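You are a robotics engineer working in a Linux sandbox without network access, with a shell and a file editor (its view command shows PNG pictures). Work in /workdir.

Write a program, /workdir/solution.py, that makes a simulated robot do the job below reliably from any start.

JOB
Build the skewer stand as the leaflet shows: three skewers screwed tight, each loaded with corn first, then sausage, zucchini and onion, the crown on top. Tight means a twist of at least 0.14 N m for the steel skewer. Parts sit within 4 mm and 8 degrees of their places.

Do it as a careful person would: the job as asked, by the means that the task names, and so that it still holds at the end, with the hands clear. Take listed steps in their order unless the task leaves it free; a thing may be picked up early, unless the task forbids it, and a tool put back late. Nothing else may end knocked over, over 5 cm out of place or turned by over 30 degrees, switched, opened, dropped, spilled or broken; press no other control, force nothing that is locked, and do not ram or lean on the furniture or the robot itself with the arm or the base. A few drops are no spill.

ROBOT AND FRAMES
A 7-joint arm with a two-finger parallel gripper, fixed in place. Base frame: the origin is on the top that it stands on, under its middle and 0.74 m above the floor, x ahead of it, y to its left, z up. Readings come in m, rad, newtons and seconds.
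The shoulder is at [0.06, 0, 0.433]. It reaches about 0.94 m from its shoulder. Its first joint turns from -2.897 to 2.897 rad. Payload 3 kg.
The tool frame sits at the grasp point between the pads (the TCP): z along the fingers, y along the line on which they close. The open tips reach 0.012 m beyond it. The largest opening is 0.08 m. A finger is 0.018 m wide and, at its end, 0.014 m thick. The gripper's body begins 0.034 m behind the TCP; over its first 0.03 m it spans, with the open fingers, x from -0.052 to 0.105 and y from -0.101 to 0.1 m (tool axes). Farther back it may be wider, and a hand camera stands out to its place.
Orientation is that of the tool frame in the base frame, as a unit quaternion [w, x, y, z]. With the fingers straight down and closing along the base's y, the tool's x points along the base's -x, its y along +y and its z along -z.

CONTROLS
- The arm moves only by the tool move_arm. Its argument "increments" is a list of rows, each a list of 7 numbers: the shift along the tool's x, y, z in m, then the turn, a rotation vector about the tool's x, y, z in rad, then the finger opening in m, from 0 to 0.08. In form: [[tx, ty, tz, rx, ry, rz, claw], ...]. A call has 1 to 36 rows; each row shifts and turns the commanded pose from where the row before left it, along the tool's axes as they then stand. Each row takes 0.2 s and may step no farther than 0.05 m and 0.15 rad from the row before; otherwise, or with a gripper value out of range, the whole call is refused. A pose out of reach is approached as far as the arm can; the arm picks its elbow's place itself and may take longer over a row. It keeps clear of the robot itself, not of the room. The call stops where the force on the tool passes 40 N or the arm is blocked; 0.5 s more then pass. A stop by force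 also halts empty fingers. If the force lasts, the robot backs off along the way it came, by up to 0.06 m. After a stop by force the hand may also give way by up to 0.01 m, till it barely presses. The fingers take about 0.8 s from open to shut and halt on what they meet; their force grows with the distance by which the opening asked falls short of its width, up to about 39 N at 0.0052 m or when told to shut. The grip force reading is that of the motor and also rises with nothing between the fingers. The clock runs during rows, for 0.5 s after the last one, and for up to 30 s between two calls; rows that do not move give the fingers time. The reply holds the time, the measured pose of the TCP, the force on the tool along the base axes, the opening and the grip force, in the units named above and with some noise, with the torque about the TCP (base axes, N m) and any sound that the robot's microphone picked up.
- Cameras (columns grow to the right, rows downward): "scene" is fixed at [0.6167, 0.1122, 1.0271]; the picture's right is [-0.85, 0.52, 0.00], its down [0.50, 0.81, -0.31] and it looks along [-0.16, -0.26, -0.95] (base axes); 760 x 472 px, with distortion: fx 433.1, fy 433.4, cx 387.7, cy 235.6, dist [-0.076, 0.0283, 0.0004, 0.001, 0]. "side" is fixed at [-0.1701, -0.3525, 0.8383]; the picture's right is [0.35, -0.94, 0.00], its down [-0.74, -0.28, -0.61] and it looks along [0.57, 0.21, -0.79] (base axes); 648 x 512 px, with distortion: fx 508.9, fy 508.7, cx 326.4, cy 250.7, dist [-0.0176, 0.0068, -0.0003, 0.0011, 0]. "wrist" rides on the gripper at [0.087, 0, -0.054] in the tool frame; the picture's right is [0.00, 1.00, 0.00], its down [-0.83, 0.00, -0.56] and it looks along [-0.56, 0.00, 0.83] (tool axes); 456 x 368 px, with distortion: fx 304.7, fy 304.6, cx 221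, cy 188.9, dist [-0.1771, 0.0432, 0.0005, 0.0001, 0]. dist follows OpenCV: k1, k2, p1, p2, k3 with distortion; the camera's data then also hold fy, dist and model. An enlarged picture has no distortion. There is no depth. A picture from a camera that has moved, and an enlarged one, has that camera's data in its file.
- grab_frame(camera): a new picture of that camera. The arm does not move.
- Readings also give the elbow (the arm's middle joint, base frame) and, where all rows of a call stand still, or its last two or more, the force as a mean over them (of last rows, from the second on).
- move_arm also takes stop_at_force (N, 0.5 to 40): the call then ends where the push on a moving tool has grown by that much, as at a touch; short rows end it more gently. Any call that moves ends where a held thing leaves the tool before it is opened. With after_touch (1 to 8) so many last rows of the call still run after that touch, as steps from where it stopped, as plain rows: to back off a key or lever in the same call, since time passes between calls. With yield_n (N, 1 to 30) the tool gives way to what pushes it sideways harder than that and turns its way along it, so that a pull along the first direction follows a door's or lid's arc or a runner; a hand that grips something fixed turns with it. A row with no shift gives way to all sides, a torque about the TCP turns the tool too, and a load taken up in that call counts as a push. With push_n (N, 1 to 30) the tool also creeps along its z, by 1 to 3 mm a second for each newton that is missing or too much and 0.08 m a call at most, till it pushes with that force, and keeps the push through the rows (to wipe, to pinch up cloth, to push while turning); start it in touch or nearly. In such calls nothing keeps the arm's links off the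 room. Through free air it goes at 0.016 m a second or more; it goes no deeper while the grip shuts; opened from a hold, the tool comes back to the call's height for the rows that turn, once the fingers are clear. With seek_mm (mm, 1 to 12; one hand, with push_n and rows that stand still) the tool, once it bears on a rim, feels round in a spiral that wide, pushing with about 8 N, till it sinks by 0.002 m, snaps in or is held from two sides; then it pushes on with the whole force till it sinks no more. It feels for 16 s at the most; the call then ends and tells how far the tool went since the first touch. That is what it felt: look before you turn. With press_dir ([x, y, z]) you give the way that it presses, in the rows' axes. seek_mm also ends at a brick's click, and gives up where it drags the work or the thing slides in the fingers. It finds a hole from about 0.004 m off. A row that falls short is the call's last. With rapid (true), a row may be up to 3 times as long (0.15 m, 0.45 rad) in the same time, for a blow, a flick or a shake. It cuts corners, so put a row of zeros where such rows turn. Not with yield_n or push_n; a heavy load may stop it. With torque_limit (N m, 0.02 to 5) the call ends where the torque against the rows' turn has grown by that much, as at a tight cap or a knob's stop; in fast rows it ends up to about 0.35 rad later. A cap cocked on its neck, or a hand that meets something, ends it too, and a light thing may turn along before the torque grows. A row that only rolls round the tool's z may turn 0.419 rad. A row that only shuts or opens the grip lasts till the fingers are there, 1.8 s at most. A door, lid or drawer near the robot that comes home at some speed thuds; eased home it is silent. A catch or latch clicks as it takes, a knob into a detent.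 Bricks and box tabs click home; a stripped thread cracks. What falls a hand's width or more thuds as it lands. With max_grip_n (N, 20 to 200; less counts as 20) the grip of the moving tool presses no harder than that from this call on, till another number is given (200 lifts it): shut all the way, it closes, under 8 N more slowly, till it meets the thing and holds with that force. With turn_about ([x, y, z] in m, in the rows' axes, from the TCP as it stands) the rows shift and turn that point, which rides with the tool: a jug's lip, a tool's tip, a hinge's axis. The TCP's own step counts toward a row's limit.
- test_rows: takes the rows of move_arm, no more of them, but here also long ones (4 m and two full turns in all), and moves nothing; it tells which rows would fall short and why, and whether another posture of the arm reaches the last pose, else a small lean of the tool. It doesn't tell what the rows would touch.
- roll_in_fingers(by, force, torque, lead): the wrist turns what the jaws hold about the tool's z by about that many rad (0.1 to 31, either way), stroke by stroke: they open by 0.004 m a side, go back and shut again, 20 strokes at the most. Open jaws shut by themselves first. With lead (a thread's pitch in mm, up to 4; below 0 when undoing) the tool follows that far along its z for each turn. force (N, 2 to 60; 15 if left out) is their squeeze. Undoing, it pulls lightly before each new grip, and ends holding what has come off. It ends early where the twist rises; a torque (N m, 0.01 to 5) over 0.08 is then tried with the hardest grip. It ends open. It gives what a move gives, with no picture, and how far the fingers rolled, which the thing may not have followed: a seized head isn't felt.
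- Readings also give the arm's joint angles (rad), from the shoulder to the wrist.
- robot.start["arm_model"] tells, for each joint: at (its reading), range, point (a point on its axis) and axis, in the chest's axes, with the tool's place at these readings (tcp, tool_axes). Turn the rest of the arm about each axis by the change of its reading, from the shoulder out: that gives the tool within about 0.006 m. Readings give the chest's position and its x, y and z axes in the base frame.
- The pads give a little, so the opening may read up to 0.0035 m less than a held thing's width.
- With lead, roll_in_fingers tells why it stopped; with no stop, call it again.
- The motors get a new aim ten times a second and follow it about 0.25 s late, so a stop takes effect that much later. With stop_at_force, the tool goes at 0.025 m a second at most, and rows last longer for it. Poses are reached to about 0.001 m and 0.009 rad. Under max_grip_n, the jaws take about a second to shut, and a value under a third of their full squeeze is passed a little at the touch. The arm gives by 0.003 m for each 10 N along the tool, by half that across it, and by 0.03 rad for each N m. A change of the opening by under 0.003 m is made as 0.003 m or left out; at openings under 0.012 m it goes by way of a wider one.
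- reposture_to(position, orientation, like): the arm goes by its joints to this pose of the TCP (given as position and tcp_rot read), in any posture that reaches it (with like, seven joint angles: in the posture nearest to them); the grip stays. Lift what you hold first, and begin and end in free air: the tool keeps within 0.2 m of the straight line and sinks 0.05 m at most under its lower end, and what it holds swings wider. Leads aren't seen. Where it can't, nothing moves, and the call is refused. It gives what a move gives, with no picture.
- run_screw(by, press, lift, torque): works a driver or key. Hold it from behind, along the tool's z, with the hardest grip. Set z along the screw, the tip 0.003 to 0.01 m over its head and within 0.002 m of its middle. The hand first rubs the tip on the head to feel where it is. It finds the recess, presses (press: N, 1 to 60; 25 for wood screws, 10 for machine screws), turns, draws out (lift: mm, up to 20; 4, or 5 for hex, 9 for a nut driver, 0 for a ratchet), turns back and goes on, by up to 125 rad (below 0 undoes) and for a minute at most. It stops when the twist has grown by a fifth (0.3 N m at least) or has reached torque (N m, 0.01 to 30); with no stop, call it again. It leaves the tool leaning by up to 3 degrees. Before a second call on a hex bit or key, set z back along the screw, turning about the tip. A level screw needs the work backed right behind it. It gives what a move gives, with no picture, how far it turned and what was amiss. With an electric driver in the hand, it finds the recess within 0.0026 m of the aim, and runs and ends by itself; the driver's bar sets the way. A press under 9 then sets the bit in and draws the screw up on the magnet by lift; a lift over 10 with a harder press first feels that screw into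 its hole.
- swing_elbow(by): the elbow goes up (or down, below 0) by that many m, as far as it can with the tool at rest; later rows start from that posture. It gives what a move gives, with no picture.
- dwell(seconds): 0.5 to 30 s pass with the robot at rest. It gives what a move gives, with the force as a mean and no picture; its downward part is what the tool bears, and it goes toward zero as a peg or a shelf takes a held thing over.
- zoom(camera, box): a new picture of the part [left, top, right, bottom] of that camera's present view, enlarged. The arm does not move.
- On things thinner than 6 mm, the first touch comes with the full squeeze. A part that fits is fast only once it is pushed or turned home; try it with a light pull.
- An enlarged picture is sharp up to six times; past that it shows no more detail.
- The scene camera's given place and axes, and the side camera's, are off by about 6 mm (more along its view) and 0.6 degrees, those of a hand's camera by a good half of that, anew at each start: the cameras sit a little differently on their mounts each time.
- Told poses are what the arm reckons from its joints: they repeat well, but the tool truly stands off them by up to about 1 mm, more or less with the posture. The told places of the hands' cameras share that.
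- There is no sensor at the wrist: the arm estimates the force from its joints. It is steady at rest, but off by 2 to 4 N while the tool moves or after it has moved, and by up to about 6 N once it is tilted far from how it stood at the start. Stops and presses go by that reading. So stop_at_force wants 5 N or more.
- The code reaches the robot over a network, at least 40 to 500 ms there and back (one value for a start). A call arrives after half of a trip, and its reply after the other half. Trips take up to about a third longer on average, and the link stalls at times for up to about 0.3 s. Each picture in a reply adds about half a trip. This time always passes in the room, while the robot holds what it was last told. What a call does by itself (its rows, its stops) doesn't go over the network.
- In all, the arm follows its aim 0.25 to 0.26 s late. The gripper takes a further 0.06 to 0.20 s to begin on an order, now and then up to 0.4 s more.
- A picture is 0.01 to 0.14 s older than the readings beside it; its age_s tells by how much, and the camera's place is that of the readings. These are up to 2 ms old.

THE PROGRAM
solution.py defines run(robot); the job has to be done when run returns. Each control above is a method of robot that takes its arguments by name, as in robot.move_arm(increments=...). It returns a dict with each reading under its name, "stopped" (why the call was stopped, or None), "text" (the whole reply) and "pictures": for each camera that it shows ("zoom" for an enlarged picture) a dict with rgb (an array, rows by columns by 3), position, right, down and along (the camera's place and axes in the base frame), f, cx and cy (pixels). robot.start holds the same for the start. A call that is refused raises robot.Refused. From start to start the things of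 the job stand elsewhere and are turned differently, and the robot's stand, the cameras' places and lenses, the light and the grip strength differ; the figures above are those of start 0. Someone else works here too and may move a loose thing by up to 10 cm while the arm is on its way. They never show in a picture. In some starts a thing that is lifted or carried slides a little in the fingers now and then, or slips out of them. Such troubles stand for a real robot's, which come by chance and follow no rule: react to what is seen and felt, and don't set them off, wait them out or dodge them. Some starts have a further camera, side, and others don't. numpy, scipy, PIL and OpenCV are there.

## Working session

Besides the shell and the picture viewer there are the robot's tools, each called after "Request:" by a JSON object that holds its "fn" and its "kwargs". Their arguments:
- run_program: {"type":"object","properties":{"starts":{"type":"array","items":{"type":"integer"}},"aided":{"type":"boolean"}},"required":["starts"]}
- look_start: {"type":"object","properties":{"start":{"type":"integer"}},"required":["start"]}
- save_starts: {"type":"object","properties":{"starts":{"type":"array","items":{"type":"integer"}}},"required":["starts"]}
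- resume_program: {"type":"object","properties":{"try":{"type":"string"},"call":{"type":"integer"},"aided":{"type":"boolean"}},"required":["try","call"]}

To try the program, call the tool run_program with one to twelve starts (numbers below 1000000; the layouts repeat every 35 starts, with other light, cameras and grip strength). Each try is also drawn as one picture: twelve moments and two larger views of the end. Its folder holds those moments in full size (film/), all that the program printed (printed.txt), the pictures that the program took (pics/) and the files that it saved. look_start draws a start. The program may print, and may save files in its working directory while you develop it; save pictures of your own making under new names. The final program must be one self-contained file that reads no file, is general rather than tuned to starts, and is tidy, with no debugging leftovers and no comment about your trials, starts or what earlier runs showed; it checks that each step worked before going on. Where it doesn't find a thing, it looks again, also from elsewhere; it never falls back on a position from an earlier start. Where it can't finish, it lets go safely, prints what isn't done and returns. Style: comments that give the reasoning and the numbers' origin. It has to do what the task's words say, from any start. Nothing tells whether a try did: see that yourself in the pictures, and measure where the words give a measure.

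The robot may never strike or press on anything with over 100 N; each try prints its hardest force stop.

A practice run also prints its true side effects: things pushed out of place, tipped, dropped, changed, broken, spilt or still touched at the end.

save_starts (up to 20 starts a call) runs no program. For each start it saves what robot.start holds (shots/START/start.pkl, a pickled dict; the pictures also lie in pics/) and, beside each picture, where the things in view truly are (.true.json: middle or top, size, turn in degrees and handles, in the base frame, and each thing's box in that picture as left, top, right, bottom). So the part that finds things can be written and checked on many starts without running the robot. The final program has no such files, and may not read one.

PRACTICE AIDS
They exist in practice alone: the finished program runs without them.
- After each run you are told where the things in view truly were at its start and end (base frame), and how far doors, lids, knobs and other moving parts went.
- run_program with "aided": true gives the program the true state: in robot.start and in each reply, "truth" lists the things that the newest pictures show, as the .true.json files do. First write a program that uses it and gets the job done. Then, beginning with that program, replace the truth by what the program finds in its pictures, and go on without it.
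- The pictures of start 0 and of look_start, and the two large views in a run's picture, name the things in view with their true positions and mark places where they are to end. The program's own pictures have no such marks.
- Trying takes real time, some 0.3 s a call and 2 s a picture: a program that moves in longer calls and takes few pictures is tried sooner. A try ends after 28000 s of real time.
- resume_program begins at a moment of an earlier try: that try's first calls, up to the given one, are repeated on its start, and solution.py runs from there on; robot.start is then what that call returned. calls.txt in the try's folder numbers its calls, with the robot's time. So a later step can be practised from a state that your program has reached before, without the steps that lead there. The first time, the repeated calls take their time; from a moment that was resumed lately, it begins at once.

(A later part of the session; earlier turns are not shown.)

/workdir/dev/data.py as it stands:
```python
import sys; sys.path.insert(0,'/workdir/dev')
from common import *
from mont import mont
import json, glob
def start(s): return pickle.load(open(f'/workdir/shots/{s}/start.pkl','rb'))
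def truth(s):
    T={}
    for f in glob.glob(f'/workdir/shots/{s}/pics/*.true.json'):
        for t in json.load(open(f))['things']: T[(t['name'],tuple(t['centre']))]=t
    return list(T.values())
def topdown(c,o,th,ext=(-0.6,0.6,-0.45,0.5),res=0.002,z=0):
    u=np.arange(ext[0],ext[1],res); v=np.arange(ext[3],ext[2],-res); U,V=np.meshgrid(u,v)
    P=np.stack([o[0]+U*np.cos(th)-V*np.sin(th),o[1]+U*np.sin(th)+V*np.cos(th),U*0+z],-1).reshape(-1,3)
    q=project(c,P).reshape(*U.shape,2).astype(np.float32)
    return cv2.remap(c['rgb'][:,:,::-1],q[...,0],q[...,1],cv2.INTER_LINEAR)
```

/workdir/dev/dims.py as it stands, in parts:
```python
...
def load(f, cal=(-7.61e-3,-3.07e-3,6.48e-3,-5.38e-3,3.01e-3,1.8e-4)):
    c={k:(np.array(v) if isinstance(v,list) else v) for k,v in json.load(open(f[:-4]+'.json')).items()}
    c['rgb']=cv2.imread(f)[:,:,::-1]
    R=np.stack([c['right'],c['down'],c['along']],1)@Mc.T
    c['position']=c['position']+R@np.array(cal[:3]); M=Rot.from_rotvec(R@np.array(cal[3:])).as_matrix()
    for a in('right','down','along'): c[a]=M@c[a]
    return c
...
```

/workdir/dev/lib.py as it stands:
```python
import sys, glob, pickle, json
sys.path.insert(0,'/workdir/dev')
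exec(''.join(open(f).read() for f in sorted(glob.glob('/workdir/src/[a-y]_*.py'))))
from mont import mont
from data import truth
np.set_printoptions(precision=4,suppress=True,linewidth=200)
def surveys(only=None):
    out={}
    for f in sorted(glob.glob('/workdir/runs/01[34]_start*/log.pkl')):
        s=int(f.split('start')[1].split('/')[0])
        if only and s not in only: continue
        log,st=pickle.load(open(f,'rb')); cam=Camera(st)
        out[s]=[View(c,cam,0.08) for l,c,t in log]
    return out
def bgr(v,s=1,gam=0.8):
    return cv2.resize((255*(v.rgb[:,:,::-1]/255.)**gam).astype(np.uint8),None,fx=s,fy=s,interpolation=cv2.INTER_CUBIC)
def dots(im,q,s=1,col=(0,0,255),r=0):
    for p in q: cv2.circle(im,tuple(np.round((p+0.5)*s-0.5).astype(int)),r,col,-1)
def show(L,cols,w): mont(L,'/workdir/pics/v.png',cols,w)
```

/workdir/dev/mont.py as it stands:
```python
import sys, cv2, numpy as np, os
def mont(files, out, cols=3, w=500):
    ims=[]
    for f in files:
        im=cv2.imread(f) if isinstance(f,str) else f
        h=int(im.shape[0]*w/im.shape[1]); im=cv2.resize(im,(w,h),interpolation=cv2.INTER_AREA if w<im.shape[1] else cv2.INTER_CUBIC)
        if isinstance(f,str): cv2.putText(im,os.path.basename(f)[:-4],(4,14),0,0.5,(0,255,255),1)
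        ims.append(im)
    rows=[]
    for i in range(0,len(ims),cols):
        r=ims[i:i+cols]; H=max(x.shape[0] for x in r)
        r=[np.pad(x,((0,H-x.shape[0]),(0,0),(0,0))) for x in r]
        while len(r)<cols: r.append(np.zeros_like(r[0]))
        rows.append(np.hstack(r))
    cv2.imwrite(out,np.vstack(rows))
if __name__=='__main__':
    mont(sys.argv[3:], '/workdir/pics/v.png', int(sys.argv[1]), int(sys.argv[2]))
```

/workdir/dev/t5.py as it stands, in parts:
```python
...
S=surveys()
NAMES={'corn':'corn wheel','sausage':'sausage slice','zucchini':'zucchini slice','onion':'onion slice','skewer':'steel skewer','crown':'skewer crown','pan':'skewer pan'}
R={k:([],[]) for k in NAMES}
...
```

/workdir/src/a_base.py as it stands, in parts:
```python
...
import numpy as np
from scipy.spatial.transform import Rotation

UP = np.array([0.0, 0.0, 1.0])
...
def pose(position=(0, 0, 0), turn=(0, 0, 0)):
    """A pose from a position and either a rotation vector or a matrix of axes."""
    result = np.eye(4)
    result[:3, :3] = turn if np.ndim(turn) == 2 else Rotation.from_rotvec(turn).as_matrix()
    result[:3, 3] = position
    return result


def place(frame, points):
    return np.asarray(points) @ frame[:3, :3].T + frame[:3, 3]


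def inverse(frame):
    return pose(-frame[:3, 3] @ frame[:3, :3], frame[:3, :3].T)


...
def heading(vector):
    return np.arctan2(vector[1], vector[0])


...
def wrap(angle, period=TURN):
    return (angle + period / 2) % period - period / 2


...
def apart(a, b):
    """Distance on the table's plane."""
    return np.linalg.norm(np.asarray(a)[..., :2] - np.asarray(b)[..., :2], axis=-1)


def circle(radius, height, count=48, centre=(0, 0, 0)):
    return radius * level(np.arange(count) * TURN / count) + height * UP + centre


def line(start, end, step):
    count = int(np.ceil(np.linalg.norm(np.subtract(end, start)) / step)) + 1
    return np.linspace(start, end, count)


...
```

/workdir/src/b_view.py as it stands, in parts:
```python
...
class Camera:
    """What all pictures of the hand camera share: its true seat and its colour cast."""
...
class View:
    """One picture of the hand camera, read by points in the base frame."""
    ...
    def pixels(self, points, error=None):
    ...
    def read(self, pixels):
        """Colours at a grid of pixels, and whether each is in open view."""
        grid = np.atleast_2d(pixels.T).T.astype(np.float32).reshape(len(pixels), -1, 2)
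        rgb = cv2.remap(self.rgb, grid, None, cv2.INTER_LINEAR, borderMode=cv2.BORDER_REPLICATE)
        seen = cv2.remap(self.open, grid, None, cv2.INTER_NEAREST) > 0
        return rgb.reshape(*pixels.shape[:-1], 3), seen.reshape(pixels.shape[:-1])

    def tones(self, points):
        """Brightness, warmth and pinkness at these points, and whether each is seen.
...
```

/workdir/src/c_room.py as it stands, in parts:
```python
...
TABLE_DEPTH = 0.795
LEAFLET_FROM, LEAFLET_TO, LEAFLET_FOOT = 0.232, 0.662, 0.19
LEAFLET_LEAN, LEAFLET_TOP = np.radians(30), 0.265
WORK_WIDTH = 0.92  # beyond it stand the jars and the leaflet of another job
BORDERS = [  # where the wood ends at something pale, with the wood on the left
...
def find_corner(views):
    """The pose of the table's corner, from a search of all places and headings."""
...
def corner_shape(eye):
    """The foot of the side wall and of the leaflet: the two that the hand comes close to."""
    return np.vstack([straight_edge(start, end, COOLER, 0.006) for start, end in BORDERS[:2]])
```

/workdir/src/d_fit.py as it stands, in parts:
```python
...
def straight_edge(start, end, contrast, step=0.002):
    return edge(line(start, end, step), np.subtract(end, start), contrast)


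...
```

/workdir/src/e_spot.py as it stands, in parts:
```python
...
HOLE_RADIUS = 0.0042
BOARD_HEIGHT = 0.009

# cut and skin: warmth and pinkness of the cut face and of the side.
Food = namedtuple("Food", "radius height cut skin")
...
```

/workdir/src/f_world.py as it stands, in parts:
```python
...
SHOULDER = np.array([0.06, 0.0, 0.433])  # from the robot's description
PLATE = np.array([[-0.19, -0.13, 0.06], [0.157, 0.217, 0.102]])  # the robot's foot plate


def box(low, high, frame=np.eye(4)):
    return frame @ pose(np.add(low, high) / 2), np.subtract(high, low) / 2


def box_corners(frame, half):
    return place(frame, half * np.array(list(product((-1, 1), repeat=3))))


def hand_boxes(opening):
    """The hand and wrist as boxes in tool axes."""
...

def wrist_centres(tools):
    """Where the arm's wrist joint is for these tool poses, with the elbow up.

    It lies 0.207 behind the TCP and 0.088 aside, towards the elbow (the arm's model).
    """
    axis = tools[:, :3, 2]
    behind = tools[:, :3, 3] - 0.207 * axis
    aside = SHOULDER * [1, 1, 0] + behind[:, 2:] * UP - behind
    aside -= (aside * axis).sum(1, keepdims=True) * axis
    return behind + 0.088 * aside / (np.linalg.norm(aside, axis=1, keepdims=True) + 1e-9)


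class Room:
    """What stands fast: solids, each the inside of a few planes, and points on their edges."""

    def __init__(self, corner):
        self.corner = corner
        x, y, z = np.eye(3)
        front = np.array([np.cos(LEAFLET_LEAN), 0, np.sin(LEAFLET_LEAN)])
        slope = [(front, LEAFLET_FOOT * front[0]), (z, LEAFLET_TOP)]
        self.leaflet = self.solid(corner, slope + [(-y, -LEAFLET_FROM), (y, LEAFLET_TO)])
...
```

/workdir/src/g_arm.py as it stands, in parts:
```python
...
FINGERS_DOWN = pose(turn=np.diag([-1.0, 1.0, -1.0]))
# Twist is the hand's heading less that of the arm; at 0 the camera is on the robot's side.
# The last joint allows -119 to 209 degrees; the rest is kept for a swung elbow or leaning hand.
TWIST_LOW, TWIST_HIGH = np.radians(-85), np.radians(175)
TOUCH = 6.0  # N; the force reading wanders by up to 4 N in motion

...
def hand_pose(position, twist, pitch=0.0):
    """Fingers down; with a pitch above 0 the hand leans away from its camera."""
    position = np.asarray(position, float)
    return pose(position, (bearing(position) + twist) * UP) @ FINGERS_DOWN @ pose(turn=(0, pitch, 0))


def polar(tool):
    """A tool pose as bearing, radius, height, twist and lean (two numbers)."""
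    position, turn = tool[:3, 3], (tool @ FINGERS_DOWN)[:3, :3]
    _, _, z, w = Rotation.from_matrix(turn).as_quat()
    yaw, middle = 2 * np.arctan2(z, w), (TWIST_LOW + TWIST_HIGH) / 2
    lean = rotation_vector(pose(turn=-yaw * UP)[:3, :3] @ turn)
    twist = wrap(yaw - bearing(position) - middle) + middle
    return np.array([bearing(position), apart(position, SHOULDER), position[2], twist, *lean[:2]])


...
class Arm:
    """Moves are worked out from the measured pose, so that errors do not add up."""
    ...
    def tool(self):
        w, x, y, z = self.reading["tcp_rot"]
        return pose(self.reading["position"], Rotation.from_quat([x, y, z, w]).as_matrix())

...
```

```bash
cd /workdir && cat > dev/t6.py <<'E'
from lib import *
import pickle
for s in range(35):
    T=truth(s); st=pickle.load(open(f'shots/{s}/start.pkl','rb'))
    f=sorted([(round(float(apart(t['centre'],SHOULDER)),3),t['name'][:5]) for t in T if 'slice' in t['name'] or 'wheel' in t['name']])
    print(s,len(f),f[:1],f[-2:],st['chest position'],st['arm_model']['point'][0])
E
python3 dev/t6.py
```

```text
0 12 [(0.186, 'zucch')] [(0.691, 'onion'), (0.705, 'corn ')] [0.0001, -0.0, 0.4332] [0.06, 0.0, 0.0]
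1 12 [(0.277, 'corn ')] [(0.7, 'zucch'), (0.722, 'sausa')] [0.0001, -0.0, 0.4331] [0.06, 0.0, 0.0]
2 12 [(0.226, 'corn ')] [(0.731, 'onion'), (0.768, 'sausa')] [-0.0001, 0.0002, 0.433] [0.06, 0.0, 0.0]
3 12 [(0.277, 'corn ')] [(0.749, 'zucch'), (0.794, 'sausa')] [0.0, 0.0, 0.4332] [0.06, 0.0, 0.0]
4 12 [(0.269, 'zucch')] [(0.727, 'onion'), (0.746, 'zucch')] [-0.0002, 0.0, 0.433] [0.06, 0.0, 0.0]
5 12 [(0.449, 'zucch')] [(0.758, 'corn '), (0.786, 'sausa')] [0.0001, 0.0002, 0.4331] [0.06, 0.0, 0.0]
6 12 [(0.247, 'corn ')] [(0.7, 'sausa'), (0.758, 'onion')] [-0.0002, -0.0, 0.4332] [0.06, 0.0, 0.0]
7 12 [(0.352, 'zucch')] [(0.793, 'onion'), (0.796, 'onion')] [-0.0002, 0.0001, 0.4329] [0.06, 0.0, 0.0]
8 12 [(0.389, 'zucch')] [(0.776, 'sausa'), (0.818, 'zucch')] [0.0001, 0.0001, 0.433] [0.06, 0.0, 0.0]
9 12 [(0.453, 'corn ')] [(0.756, 'sausa'), (0.796, 'zucch')] [-0.0001, -0.0001, 0.433] [0.06, 0.0, 0.0]
10 12 [(0.336, 'corn ')] [(0.727, 'zucch'), (0.794, 'onion')] [0.0003, -0.0001, 0.433] [0.06, 0.0, 0.0]
11 12 [(0.324, 'zucch')] [(0.764, 'onion'), (0.791, 'sausa')] [0.0, -0.0001, 0.433] [0.06, 0.0, 0.0]
12 12 [(0.336, 'zucch')] [(0.799, 'sausa'), (0.838, 'sausa')] [0.0001, -0.0001, 0.4329] [0.06, 0.0, 0.0]
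13 12 [(0.305, 'corn ')] [(0.737, 'corn '), (0.818, 'zucch')] [0.0001, 0.0001, 0.4332] [0.06, 0.0, 0.0]
14 12 [(0.374, 'zucch')] [(0.832, 'corn '), (0.833, 'zucch')] [0.0001, 0.0, 0.433] [0.06, 0.0, 0.0]
15 12 [(0.219, 'sausa')] [(0.676, 'onion'), (0.74, 'zucch')] [-0.0001, 0.0002, 0.4331] [0.06, 0.0, 0.0]
16 12 [(0.402, 'zucch')] [(0.794, 'sausa'), (0.831, 'onion')] [-0.0001, 0.0, 0.433] [0.06, 0.0, 0.0]
17 12 [(0.281, 'corn ')] [(0.78, 'onion'), (0.814, 'onion')] [0.0001, -0.0, 0.433] [0.06, 0.0, 0.0]
18 12 [(0.304, 'corn ')] [(0.698, 'zucch'), (0.759, 'sausa')] [0.0, 0.0, 0.433] [0.06, 0.0, 0.0]
19 12 [(0.369, 'onion')] [(0.77, 'onion'), (0.774, 'corn ')] [0.0001, 0.0002, 0.433] [0.06, 0.0, 0.0]
20 12 [(0.238, 'sausa')] [(0.747, 'onion'), (0.748, 'corn ')] [-0.0, -0.0, 0.433] [0.06, 0.0, 0.0]
21 12 [(0.256, 'zucch')] [(0.759, 'onion'), (0.83, 'sausa')] [-0.0, -0.0, 0.4329] [0.06, 0.0, 0.0]
22 12 [(0.313, 'corn ')] [(0.747, 'onion'), (0.77, 'onion')] [-0.0, -0.0001, 0.433] [0.06, 0.0, 0.0]
23 12 [(0.217, 'corn ')] [(0.739, 'onion'), (0.792, 'sausa')] [-0.0001, 0.0, 0.4329] [0.06, 0.0, 0.0]
24 12 [(0.253, 'corn ')] [(0.697, 'zucch'), (0.7, 'onion')] [-0.0001, 0.0001, 0.4329] [0.06, 0.0, 0.0]
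25 12 [(0.366, 'zucch')] [(0.799, 'zucch'), (0.835, 'onion')] [-0.0001, -0.0, 0.4328] [0.06, 0.0, 0.0]
26 12 [(0.355, 'onion')] [(0.814, 'zucch'), (0.83, 'corn ')] [-0.0001, 0.0, 0.433] [0.06, 0.0, 0.0]
27 12 [(0.229, 'corn ')] [(0.779, 'onion'), (0.785, 'onion')] [-0.0001, -0.0002, 0.4329] [0.06, 0.0, 0.0]
28 12 [(0.294, 'corn ')] [(0.707, 'onion'), (0.737, 'onion')] [-0.0001, 0.0, 0.433] [0.06, 0.0, 0.0]
29 12 [(0.267, 'sausa')] [(0.708, 'zucch'), (0.794, 'onion')] [-0.0, -0.0, 0.433] [0.06, 0.0, 0.0]
30 12 [(0.476, 'sausa')] [(0.801, 'onion'), (0.817, 'zucch')] [-0.0001, 0.0002, 0.4331] [0.06, 0.0, 0.0]
31 12 [(0.274, 'zucch')] [(0.786, 'onion'), (0.845, 'sausa')] [0.0002, -0.0, 0.433] [0.06, 0.0, 0.0]
32 12 [(0.317, 'corn ')] [(0.694, 'onion'), (0.774, 'corn ')] [-0.0, 0.0, 0.433] [0.06, 0.0, 0.0]
33 12 [(0.305, 'corn ')] [(0.741, 'onion'), (0.781, 'onion')] [0.0002, -0.0001, 0.4329] [0.06, 0.0, 0.0]
34 12 [(0.4, 'sausa')] [(0.716, 'sausa'), (0.769, 'sausa')] [0.0, 0.0001, 0.4329] [0.06, 0.0, 0.0]
```

```bash
cd /workdir && python3 - <<'E'
import re
s=open('src/f_world.py').read()
a=s.index('def wrist_centres'); b=s.index('class Room:')
s=s[:a]+'''def unit(vectors):
    return vectors / (np.linalg.norm(vectors, axis=-1, keepdims=True) + 1e-12)


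def dot(a, b):
    return (a * b).sum(-1, keepdims=True)


class Posture:
    """The arm's posture, with the elbow straight up, for each of some tool poses.

    The lengths are those of the arm's model: 0.327 from shoulder to elbow, 0.393 on to the
    wrist, 0.088 across to the last joint and 0.207 along that to the TCP. The forearm's own
    axis runs 0.212 rad steeper than the line from elbow to wrist.
    """
    UPPER, FORE, STRETCHED = 0.3266, 0.3928, 0.7194

    def __init__(self, tools):
        axis = tools[:, :3, 2]
        behind = tools[:, :3, 3] - 0.207 * axis
        hinge = left = unit(np.cross(UP, behind - SHOULDER))
        for _ in range(4):
            aside = unit(np.cross(hinge, axis))
            wrist = behind + 0.088 * aside
            span = np.linalg.norm(wrist - SHOULDER, axis=1, keepdims=True)
            out, left = (wrist - SHOULDER) / span, unit(np.cross(UP, wrist - SHOULDER))
            above = np.cross(out, left)
            bend = np.arccos(((span ** 2 + self.FORE ** 2 - self.UPPER ** 2) / (2 * span * self.FORE)).clip(-1, 1))
            forearm = np.cos(bend + 0.212) * out - np.sin(bend + 0.212) * above
            # Where forearm and tool are nearly in line, the elbow gives way instead of the hinge.
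            across = np.cross(forearm, axis)
            hinge = unit(across * np.sign(dot(across, left)) + 0.25 * left)
        elbow = wrist - self.FORE * (np.cos(bend) * out - np.sin(bend) * above)
        self.span = span[:, 0]
        self.wrist_bend = np.arctan2(dot(np.cross(forearm, axis), hinge), dot(forearm, axis))[:, 0]
        self.twist = np.arctan2(-dot(tools[:, :3, 0], hinge), dot(tools[:, :3, 0], aside))[:, 0]
        balls = [(wrist - back * forearm + side * hinge, 0.055)
                 for back in (0, 0.08, 0.16) for side in (-0.06, 0, 0.06)]
        balls += [(wrist - back * forearm, 0.065) for back in (0.24, 0.32)]
        balls += [(elbow + side * left, 0.07) for side in (-0.05, 0.05)]
        self.balls = np.stack([centre for centre, _ in balls], 1)
        self.radii = np.array([radius for _, radius in balls])

    def possible(self):
        """Whether the joints allow each pose: their ranges in the model, less a margin."""
        return ((self.span > 0.222) & (self.span < self.STRETCHED - 0.003) & (self.wrist_bend > -0.45)
                & (abs(wrap(self.twist - TWIST_MIDDLE)) < TWIST_PLAY))


'''+s[b:]
s=s.replace('''PLATE = np.array''','''# Twist is the hand's heading less that of the arm; at 0 the camera is on the robot's side.
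# The last joint allows -119 to 209 degrees, of which 14 at each end are kept in reserve.
TWIST_MIDDLE, TWIST_PLAY = np.radians(45), np.radians(150)
PLATE = np.array''')
open('src/f_world.py','w').write(s)
s=open('src/g_arm.py').read()
a=s.index("# Twist is the hand"); b=s.index("TOUCH =")
s=s[:a]+s[b:]
s=s.replace("yaw, middle = 2 * np.arctan2(z, w), (TWIST_LOW + TWIST_HIGH) / 2","yaw = 2 * np.arctan2(z, w)").replace("- middle) + middle","- TWIST_MIDDLE) + TWIST_MIDDLE")
open('src/g_arm.py','w').write(s)
E
cat > dev/t7.py <<'E'
from lib import *
import pickle
L=[]
for s in (0,2,5,8):
    st=pickle.load(open(f'shots/{s}/start.pkl','rb')); cam=Camera(st)
    class R: start=st
    a=Arm(R); P=Posture(a.tool[None]); print(st['joint angles'],P.span,P.wrist_bend,P.twist, Posture(hand_pose(a.tool[:3,3],0.7)[None]).twist)
    for name in ('scene','side'):
        if name not in st['pictures']: continue
        v=View(st['pictures'][name],cam,0.08); im=bgr(v,1)
        for c,r in zip(P.balls[0],P.radii):
            q=v.pixels(c); cv2.circle(im,tuple(np.round(q).astype(int)),int(r*v.focal[0]/np.linalg.norm(c-v.eye)),(0,0,255),1)
        for b in hand_boxes(0.08): dots(im,v.pixels(place(a.tool,box_corners(*b))),1,(0,255,0),1)
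        L.append(im)
show(L[:6],3,520)
E
python3 dev/t7.py
```

```text
[0.436, 0.01, 0.005, 2.34, 0.0, 0.791, 0.442] [0.4297] [0.7908] [-0.442] [0.7]
[0.449, 0.016, 0.002, 2.34, 0.0, 0.784, 0.45] [0.4295] [0.7849] [-0.4498] [0.7]
[0.775, 0.171, 0.042, 2.342, -0.012, 0.63, 0.826] [0.4294] [0.6294] [-0.8167] [0.7]
[1.358, 0.091, 0.002, 2.353, 0.0, 0.698, 1.36] [0.4258] [0.6981] [-1.3594] [0.7]
```

View /workdir/pics/v.png

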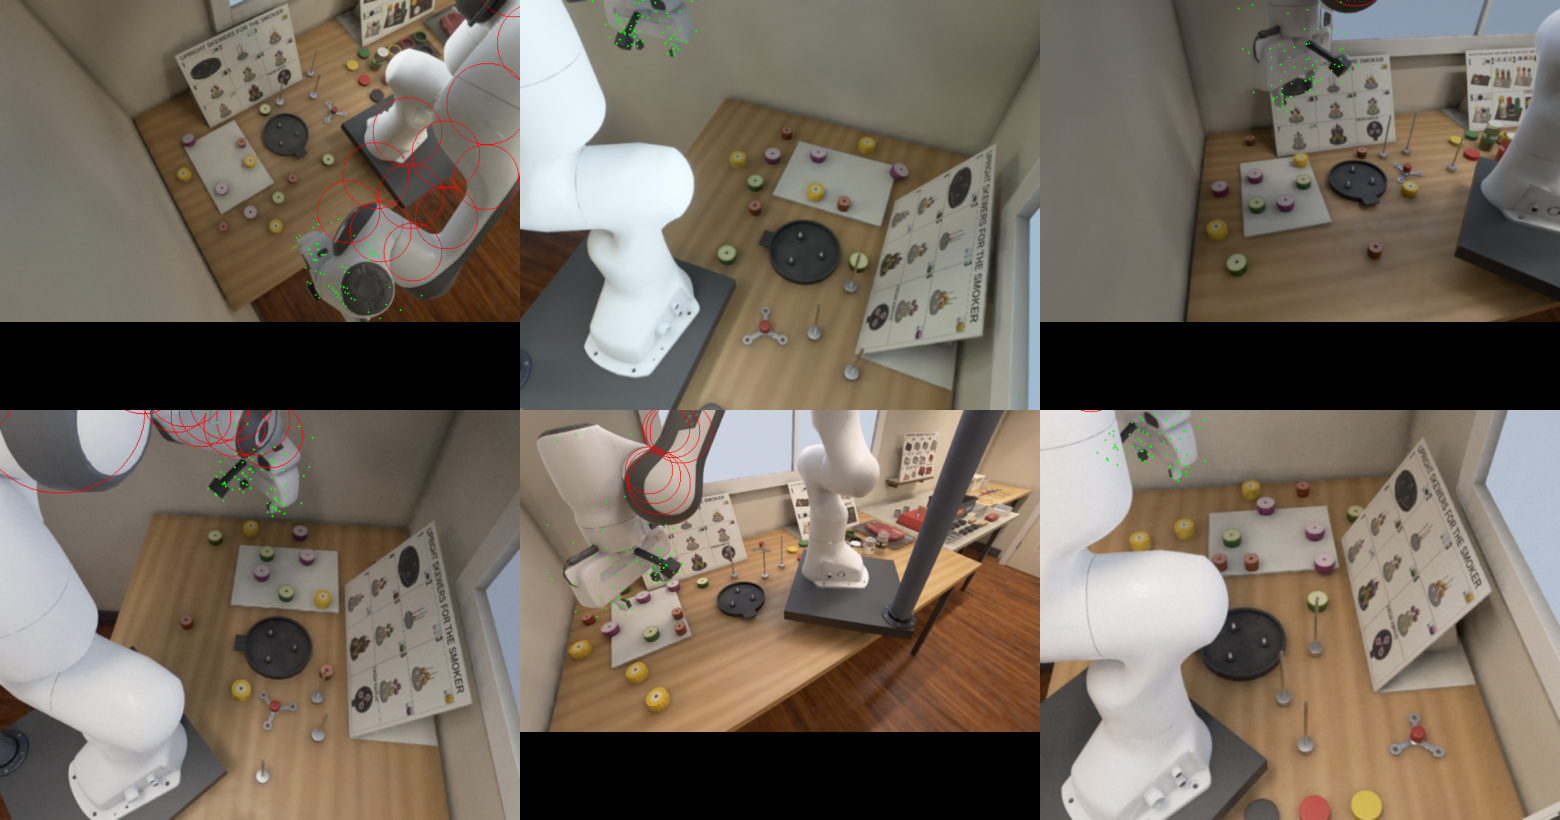

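```bash
cd /workdir && python3 - <<'E'
s=open('src/f_world.py').read()
s=s.replace('''        balls = [(wrist - back * forearm + side * hinge, 0.055)
                 for back in (0, 0.08, 0.16) for side in (-0.06, 0, 0.06)]
''','''        balls = [(wrist - back * forearm + side * hinge, 0.05)  # the forearm bulges to the left
                 for back in (0, 0.08, 0.16) for side in (0, 0.075)]
''')
a=s.index('class Room:')
s=s[:a]+'''class Room:
    """What stands fast: solids, each the inside of a few planes, and points on their edges."""

    def __init__(self, corner):
        self.corner = corner
        x, y, z = np.eye(3)
        front = np.array([np.cos(LEAFLET_LEAN), 0, np.sin(LEAFLET_LEAN)])
        slope = [(front, LEAFLET_FOOT * front[0]), (z, LEAFLET_TOP)]
        self.leaflet = self.solid(corner, slope + [(-y, -LEAFLET_FROM), (y, LEAFLET_TO)])
        self.board = self.block(corner, *BOARD)
        self.plate = self.block(pose(), *PLATE)
        self.fixtures = [
            self.solid(corner, [(y, 0.0)]),  # side wall
            self.solid(corner, [(x, 0.0)]),  # back wall
            self.solid(corner, [(x, 0.03), (-z, -0.23)]),  # its window frame
            self.leaflet,
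            self.solid(corner, slope + [(-y, -WORK_WIDTH)]),  # the other leaflet
            self.solid(corner, [(-y, -WORK_WIDTH), (z, 0.13), (x, 0.52)]),  # the jars
        ]
        column = self.solid(pose(SHOULDER), [(side, 0.08) for side in circle(1, 0, 8)] + [(-z, 0.34), (z, 0.1)])
        self.solids = self.fixtures + [self.plate, column]
        top = np.array([-LEAFLET_TOP * np.tan(LEAFLET_LEAN), 0, LEAFLET_TOP])
        feet = [np.array([LEAFLET_FOOT, side, 0]) for side in (LEAFLET_FROM, LEAFLET_TO)]
        rim = box_corners(*box(*PLATE))[[1, 3, 7, 5, 1]]
        self.points = np.vstack([place(corner, line(foot, foot + top, 0.01)) for foot in feet]
                                + [line(a, b, 0.012) - drop * UP for a, b in zip(rim, rim[1:]) for drop in (0, 0.04)])

    @staticmethod
    def solid(frame, planes):
        normals = np.array([normal for normal, _ in planes]) @ frame[:3, :3].T
        return normals, np.array([offset for _, offset in planes]) + normals @ frame[:3, 3]

    def block(self, frame, low, high):
        return self.solid(frame, [*zip(-np.eye(3), -low), *zip(np.eye(3), high)])

    @staticmethod
    def outside(solid, points):
        return (points @ solid[0].T - solid[1]).max(-1)

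    def distance(self, points, solids=None):
        return np.min([self.outside(solid, points) for solid in solids or self.solids], 0)

    def headroom(self, points):
        """How far points are above the table or the cutting board."""
        return np.minimum(points[..., 2], self.outside(self.board, points))

    def in_line(self, eye, point):
        """Whether neither the leaflet nor the plate lies between an eye and a point."""
        return self.distance(line(eye, point, 0.005), [self.leaflet, self.plate]).min() > 0

    def on_table(self, point, margin=0.0):
        x, y, _ = place(inverse(self.corner), point)
        return margin < x < TABLE_DEPTH - margin and margin < y < WORK_WIDTH - margin

    def clearance(self, tools, boxes, points):
        """For each tool pose, the least gap from arm and boxes to the room or these points."""
        corners = np.vstack([box_corners(*one) for one in boxes])
        spots = corners @ tools[:, :3, :3].transpose(0, 2, 1) + tools[:, None, :3, 3]
        gap = self.distance(spots).min(1)
        points = np.vstack([points, self.points])
        arm = Posture(tools)
        to_points = cKDTree(points[points[:, 2] > PLATE[1, 2] + 0.001]).query(arm.balls)[0]
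        gap = np.minimum(gap, (np.minimum(self.distance(arm.balls, self.fixtures), to_points) - arm.radii).min(1))
        tree = cKDTree(points)
        for frame, half in boxes:
            frames = tools @ frame
            near = tree.query_ball_point(frames[:, :3, 3], np.linalg.norm(half) + AMPLE)
            owner = np.repeat(np.arange(len(tools)), [len(some) for some in near])
            offset = points[np.concatenate(near).astype(int)] - frames[owner, :3, 3]
            beyond = abs(np.einsum("ni,nij->nj", offset, frames[owner, :3, :3])) - half
            np.minimum.at(gap, owner, np.linalg.norm(beyond.clip(0), axis=1) + beyond.max(1).clip(max=0))
        return np.minimum(gap, AMPLE)
'''
s=s.replace('''# the robot's foot plate
''','''# the robot's foot plate
AMPLE = 0.03  # any wider gap is as good as this one
''')
open('src/f_world.py','w').write(s)
s=open('src/c_room.py').read()
s=s.replace('''WORK_WIDTH =''','''BOARD_HEIGHT = 0.009
BOARD = np.array([[0.207, 0.112, -0.01], [0.498, 0.33, BOARD_HEIGHT]])  # the cutting board
WORK_WIDTH =''')
open('src/c_room.py','w').write(s)
s=open('src/e_spot.py').read().replace("BOARD_HEIGHT = 0.009\n","")
open('src/e_spot.py','w').write(s)
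s=open('src/a_base.py').read().replace("from scipy.spatial.transform","from scipy.spatial import cKDTree\nfrom scipy.spatial.transform")
open('src/a_base.py','w').write(s)
E
cat > dev/t8.py <<'E'
from lib import *
import pickle
out={}; L=[]
for s in range(35):
    st=pickle.load(open(f'shots/{s}/start.pkl','rb')); cam=Camera(st)
    V=[View(st['pictures'][n],cam,0.08) for n in ('scene','side') if n in st['pictures']]
    for v in V: v.open[2:-2,2:-2]=1
    v=V[0]; T=truth(s)
    pan=[np.array(t['centre']) for t in T if t['name']=='skewer pan'][0]
    g=v.tones(np.array([np.array(t['centre'])*[1,1,0]+[0.035,0.0,0] for t in T])); k=g.warm>np.percentile(g.warm,40)
    cam.wood=np.array([np.median(g.warm[k]),np.median(g.pink[k])])
    f=fit(corner_shape,find_corner([v]),[v],(0.01,0.01,0,0,0,0.025),0.03,slack=0.002); C=f.pose; out[s]=C
    print(s,round(f.support,2),place(inverse(C),pan)[:2].round(3),place(inverse(C),SHOULDER)[:2].round(3),int(np.degrees(heading(C[:3,0]))),end=' | ' if s%2==0 else '\n')
    im=bgr(v); dots(im,v.pixels(place(C,corner_shape(None)[:,:3])),r=2); b=box_corners(*box(*BOARD))[[1,3,7,5,1]]
    dots(im,v.pixels(place(C,np.vstack([line(p,q,0.01) for p,q in zip(b,b[1:])]))),r=1,col=(255,0,0)); cv2.putText(im,str(s),(5,30),0,1,(0,255,255),2); L.append(im)
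pickle.dump(out,open('dev/corners.pkl','wb')); show(L,6,320)
E
python3 dev/t8.py
```

```text
0 0.85 [0.369 0.485] [0.582 0.737] 89 | 1 0.69 [0.317 0.469] [0.677 0.626] 89
2 0.67 [0.393 0.459] [0.615 0.747] 135 | 3 0.89 [0.372 0.453] [0.685 0.673] 89
4 0.83 [0.375 0.447] [0.536 0.725] 89 | 5 0.77 [0.456 0.521] [0.566 0.783] 135
6 0.91 [0.351 0.455] [0.695 0.617] 90 | 7 0.87 [0.382 0.459] [0.694 0.71 ] 90
8 0.84 [0.4   0.451] [0.631 0.781] -179 | 9 0.72 [0.371 0.449] [0.685 0.708] 90
10 0.38 [0.184 0.425] [0.447 0.722] 87 | 11 0.66 [0.352 0.459] [0.65  0.775] 90
12 0.83 [0.37  0.451] [0.681 0.723] 89 | 13 0.88 [0.354 0.459] [0.667 0.679] 89
14 0.18 [0.437 0.451] [0.828 0.209] -90 | 15 0.9 [0.378 0.456] [0.648 0.595] 134
16 0.89 [0.348 0.461] [0.631 0.779] 179 | 17 0.82 [0.366 0.443] [0.658 0.736] 134
18 0.86 [0.371 0.453] [0.673 0.679] 89 | 19 0.92 [0.355 0.46 ] [0.619 0.79 ] 134
20 0.97 [0.355 0.474] [0.658 0.671] 90 | 21 0.94 [0.355 0.486] [0.675 0.744] 89
22 0.82 [0.385 0.443] [0.646 0.717] 134 | 23 0.49 [0.122 0.474] [0.452 0.685] 89
24 0.59 [0.371 0.461] [0.585 0.68 ] 90 | 25 0.93 [0.409 0.479] [0.624 0.787] 179
26 0.82 [0.367 0.462] [0.632 0.78 ] 90 | 27 0.91 [0.319 0.465] [0.635 0.743] 134
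28 0.72 [0.38  0.471] [0.692 0.642] 89 | 29 0.9 [0.391 0.449] [0.698 0.663] 90
30 0.91 [0.342 0.467] [0.708 0.718] 90 | 31 0.11 [0.139 0.476] [0.468 0.727] 93
32 0.86 [0.363 0.455] [0.672 0.67 ] 89 | 33 0.71 [0.373 0.482] [0.545 0.793] 134
34 0.88 [0.428 0.465] [0.547 0.741] 134 | 
```

View /workdir/pics/v.png

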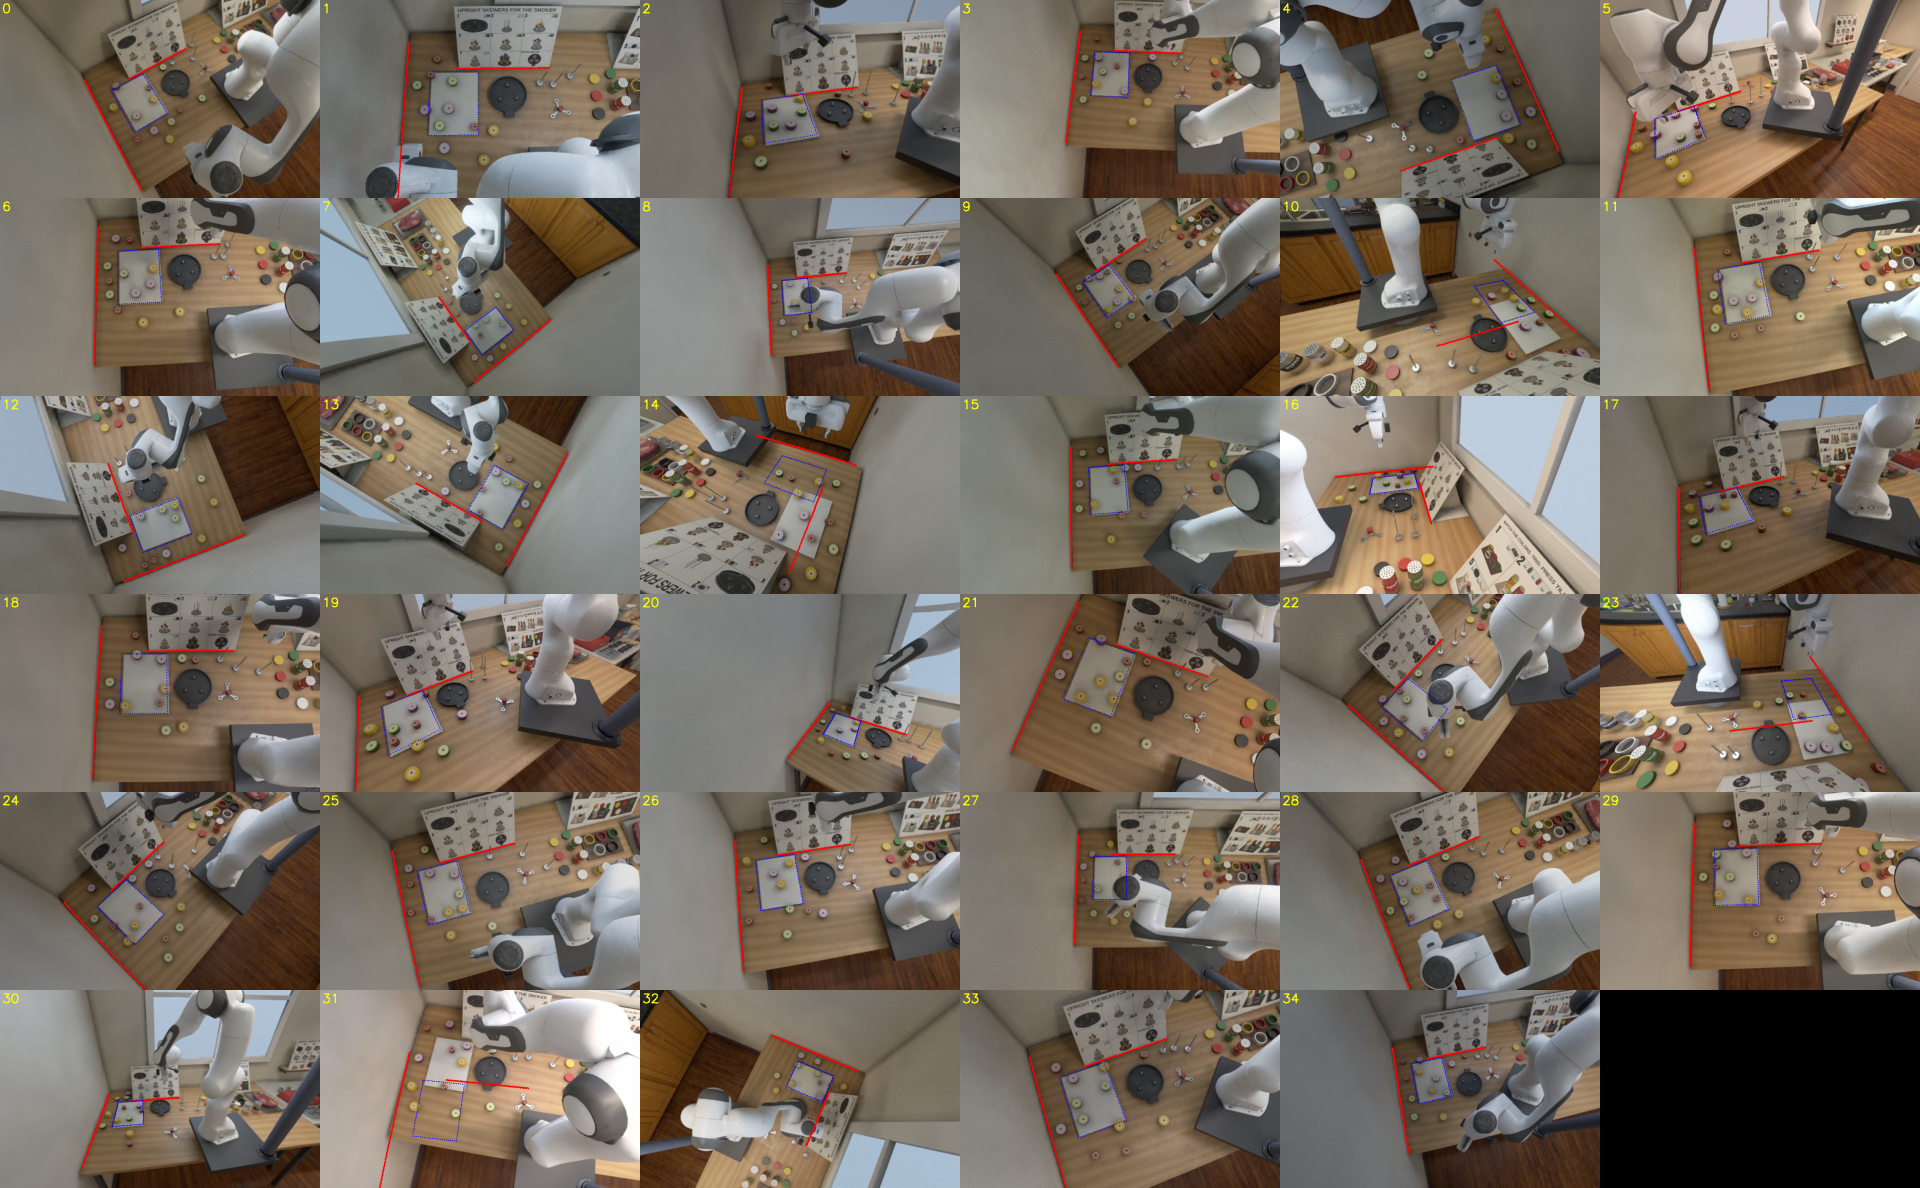

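```bash
cd /workdir && cat > dev/t8b.py <<'E'
from lib import *
import pickle
out=pickle.load(open('dev/corners.pkl','rb')); L=[]
def board_shape(eye):
    b=box_corners(*box(*BOARD))[[1,5,7,3,1]]
    return np.vstack([straight_edge(p,q,WARMER,0.006) for p,q in zip(b,b[1:])])
for s,ang in ((10,90),(14,180),(23,90),(31,90)):
    st=pickle.load(open(f'shots/{s}/start.pkl','rb')); cam=Camera(st)
    v=View(st['pictures']['scene'],cam,0.08); v.open[2:-2,2:-2]=1; T=truth(s)
    pan=[np.array(t['centre']) for t in T if t['name']=='skewer pan'][0]*[1,1,0]
    g=pose(pan,np.radians(ang)*UP)@pose((-0.37,-0.46,0))
    f=fit(board_shape,g,[v],(0.03,0.02,0,0,0,0.0),0.08,slack=0.002); C=f.pose; out[s]=C
    print(s,round(f.support,2),place(inverse(C),pan)[:2].round(3),place(inverse(C),SHOULDER)[:2].round(3))
    im=bgr(v); dots(im,v.pixels(place(C,corner_shape(None)[:,:3])),r=2); dots(im,v.pixels(place(C,board_shape(None)[:,:3])),r=1,col=(255,0,0)); L.append(im)
pickle.dump(out,open('dev/corners.pkl','wb')); show(L,4,400)
E
python3 dev/t8b.py; python3 - <<'E'
import sys; sys.path.insert(0,'/workdir/dev')
from data import *
for t in truth(0)[:20]:
    if t['name'] in ('skewer pan','skewer crown','onion slice'): print({k:v for k,v in t.items() if k!='box'})
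E
```

```text
10 0.77 [0.36 0.43] [0.637 0.714]
14 0.43 [0.341 0.433] [0.586 0.822]
23 0.75 [0.316 0.463] [0.647 0.673]
31 0.91 [0.381 0.463] [0.694 0.733]
{'name': 'skewer pan', 'centre': [0.311, -0.214, 0.013], 'size': [0.17, 0.193, 0.025], 'yaw': -178.0, 'tilt': 0, 'foot_top_z': [0.0, 0.025]}
{'name': 'onion slice', 'centre': [0.632, -0.387, 0.019], 'size': [0.047, 0.045, 0.024], 'yaw': -56.0, 'tilt': 20, 'foot_top_z': [-0.003, 0.042]}
{'name': 'onion slice', 'centre': [0.615, -0.163, 0.021], 'size': [0.047, 0.045, 0.024], 'yaw': 67.0, 'tilt': 0, 'foot_top_z': [0.009, 0.033]}
{'name': 'onion slice', 'centre': [0.573, -0.042, 0.012], 'size': [0.047, 0.045, 0.024], 'yaw': -84.0, 'tilt': 0, 'foot_top_z': [0.0, 0.024]}
{'name': 'skewer crown', 'centre': [0.102, -0.22, 0.017], 'size': [0.094, 0.084, 0.034], 'yaw': 171.0, 'tilt': 0, 'foot_top_z': [0.0, 0.034]}
```

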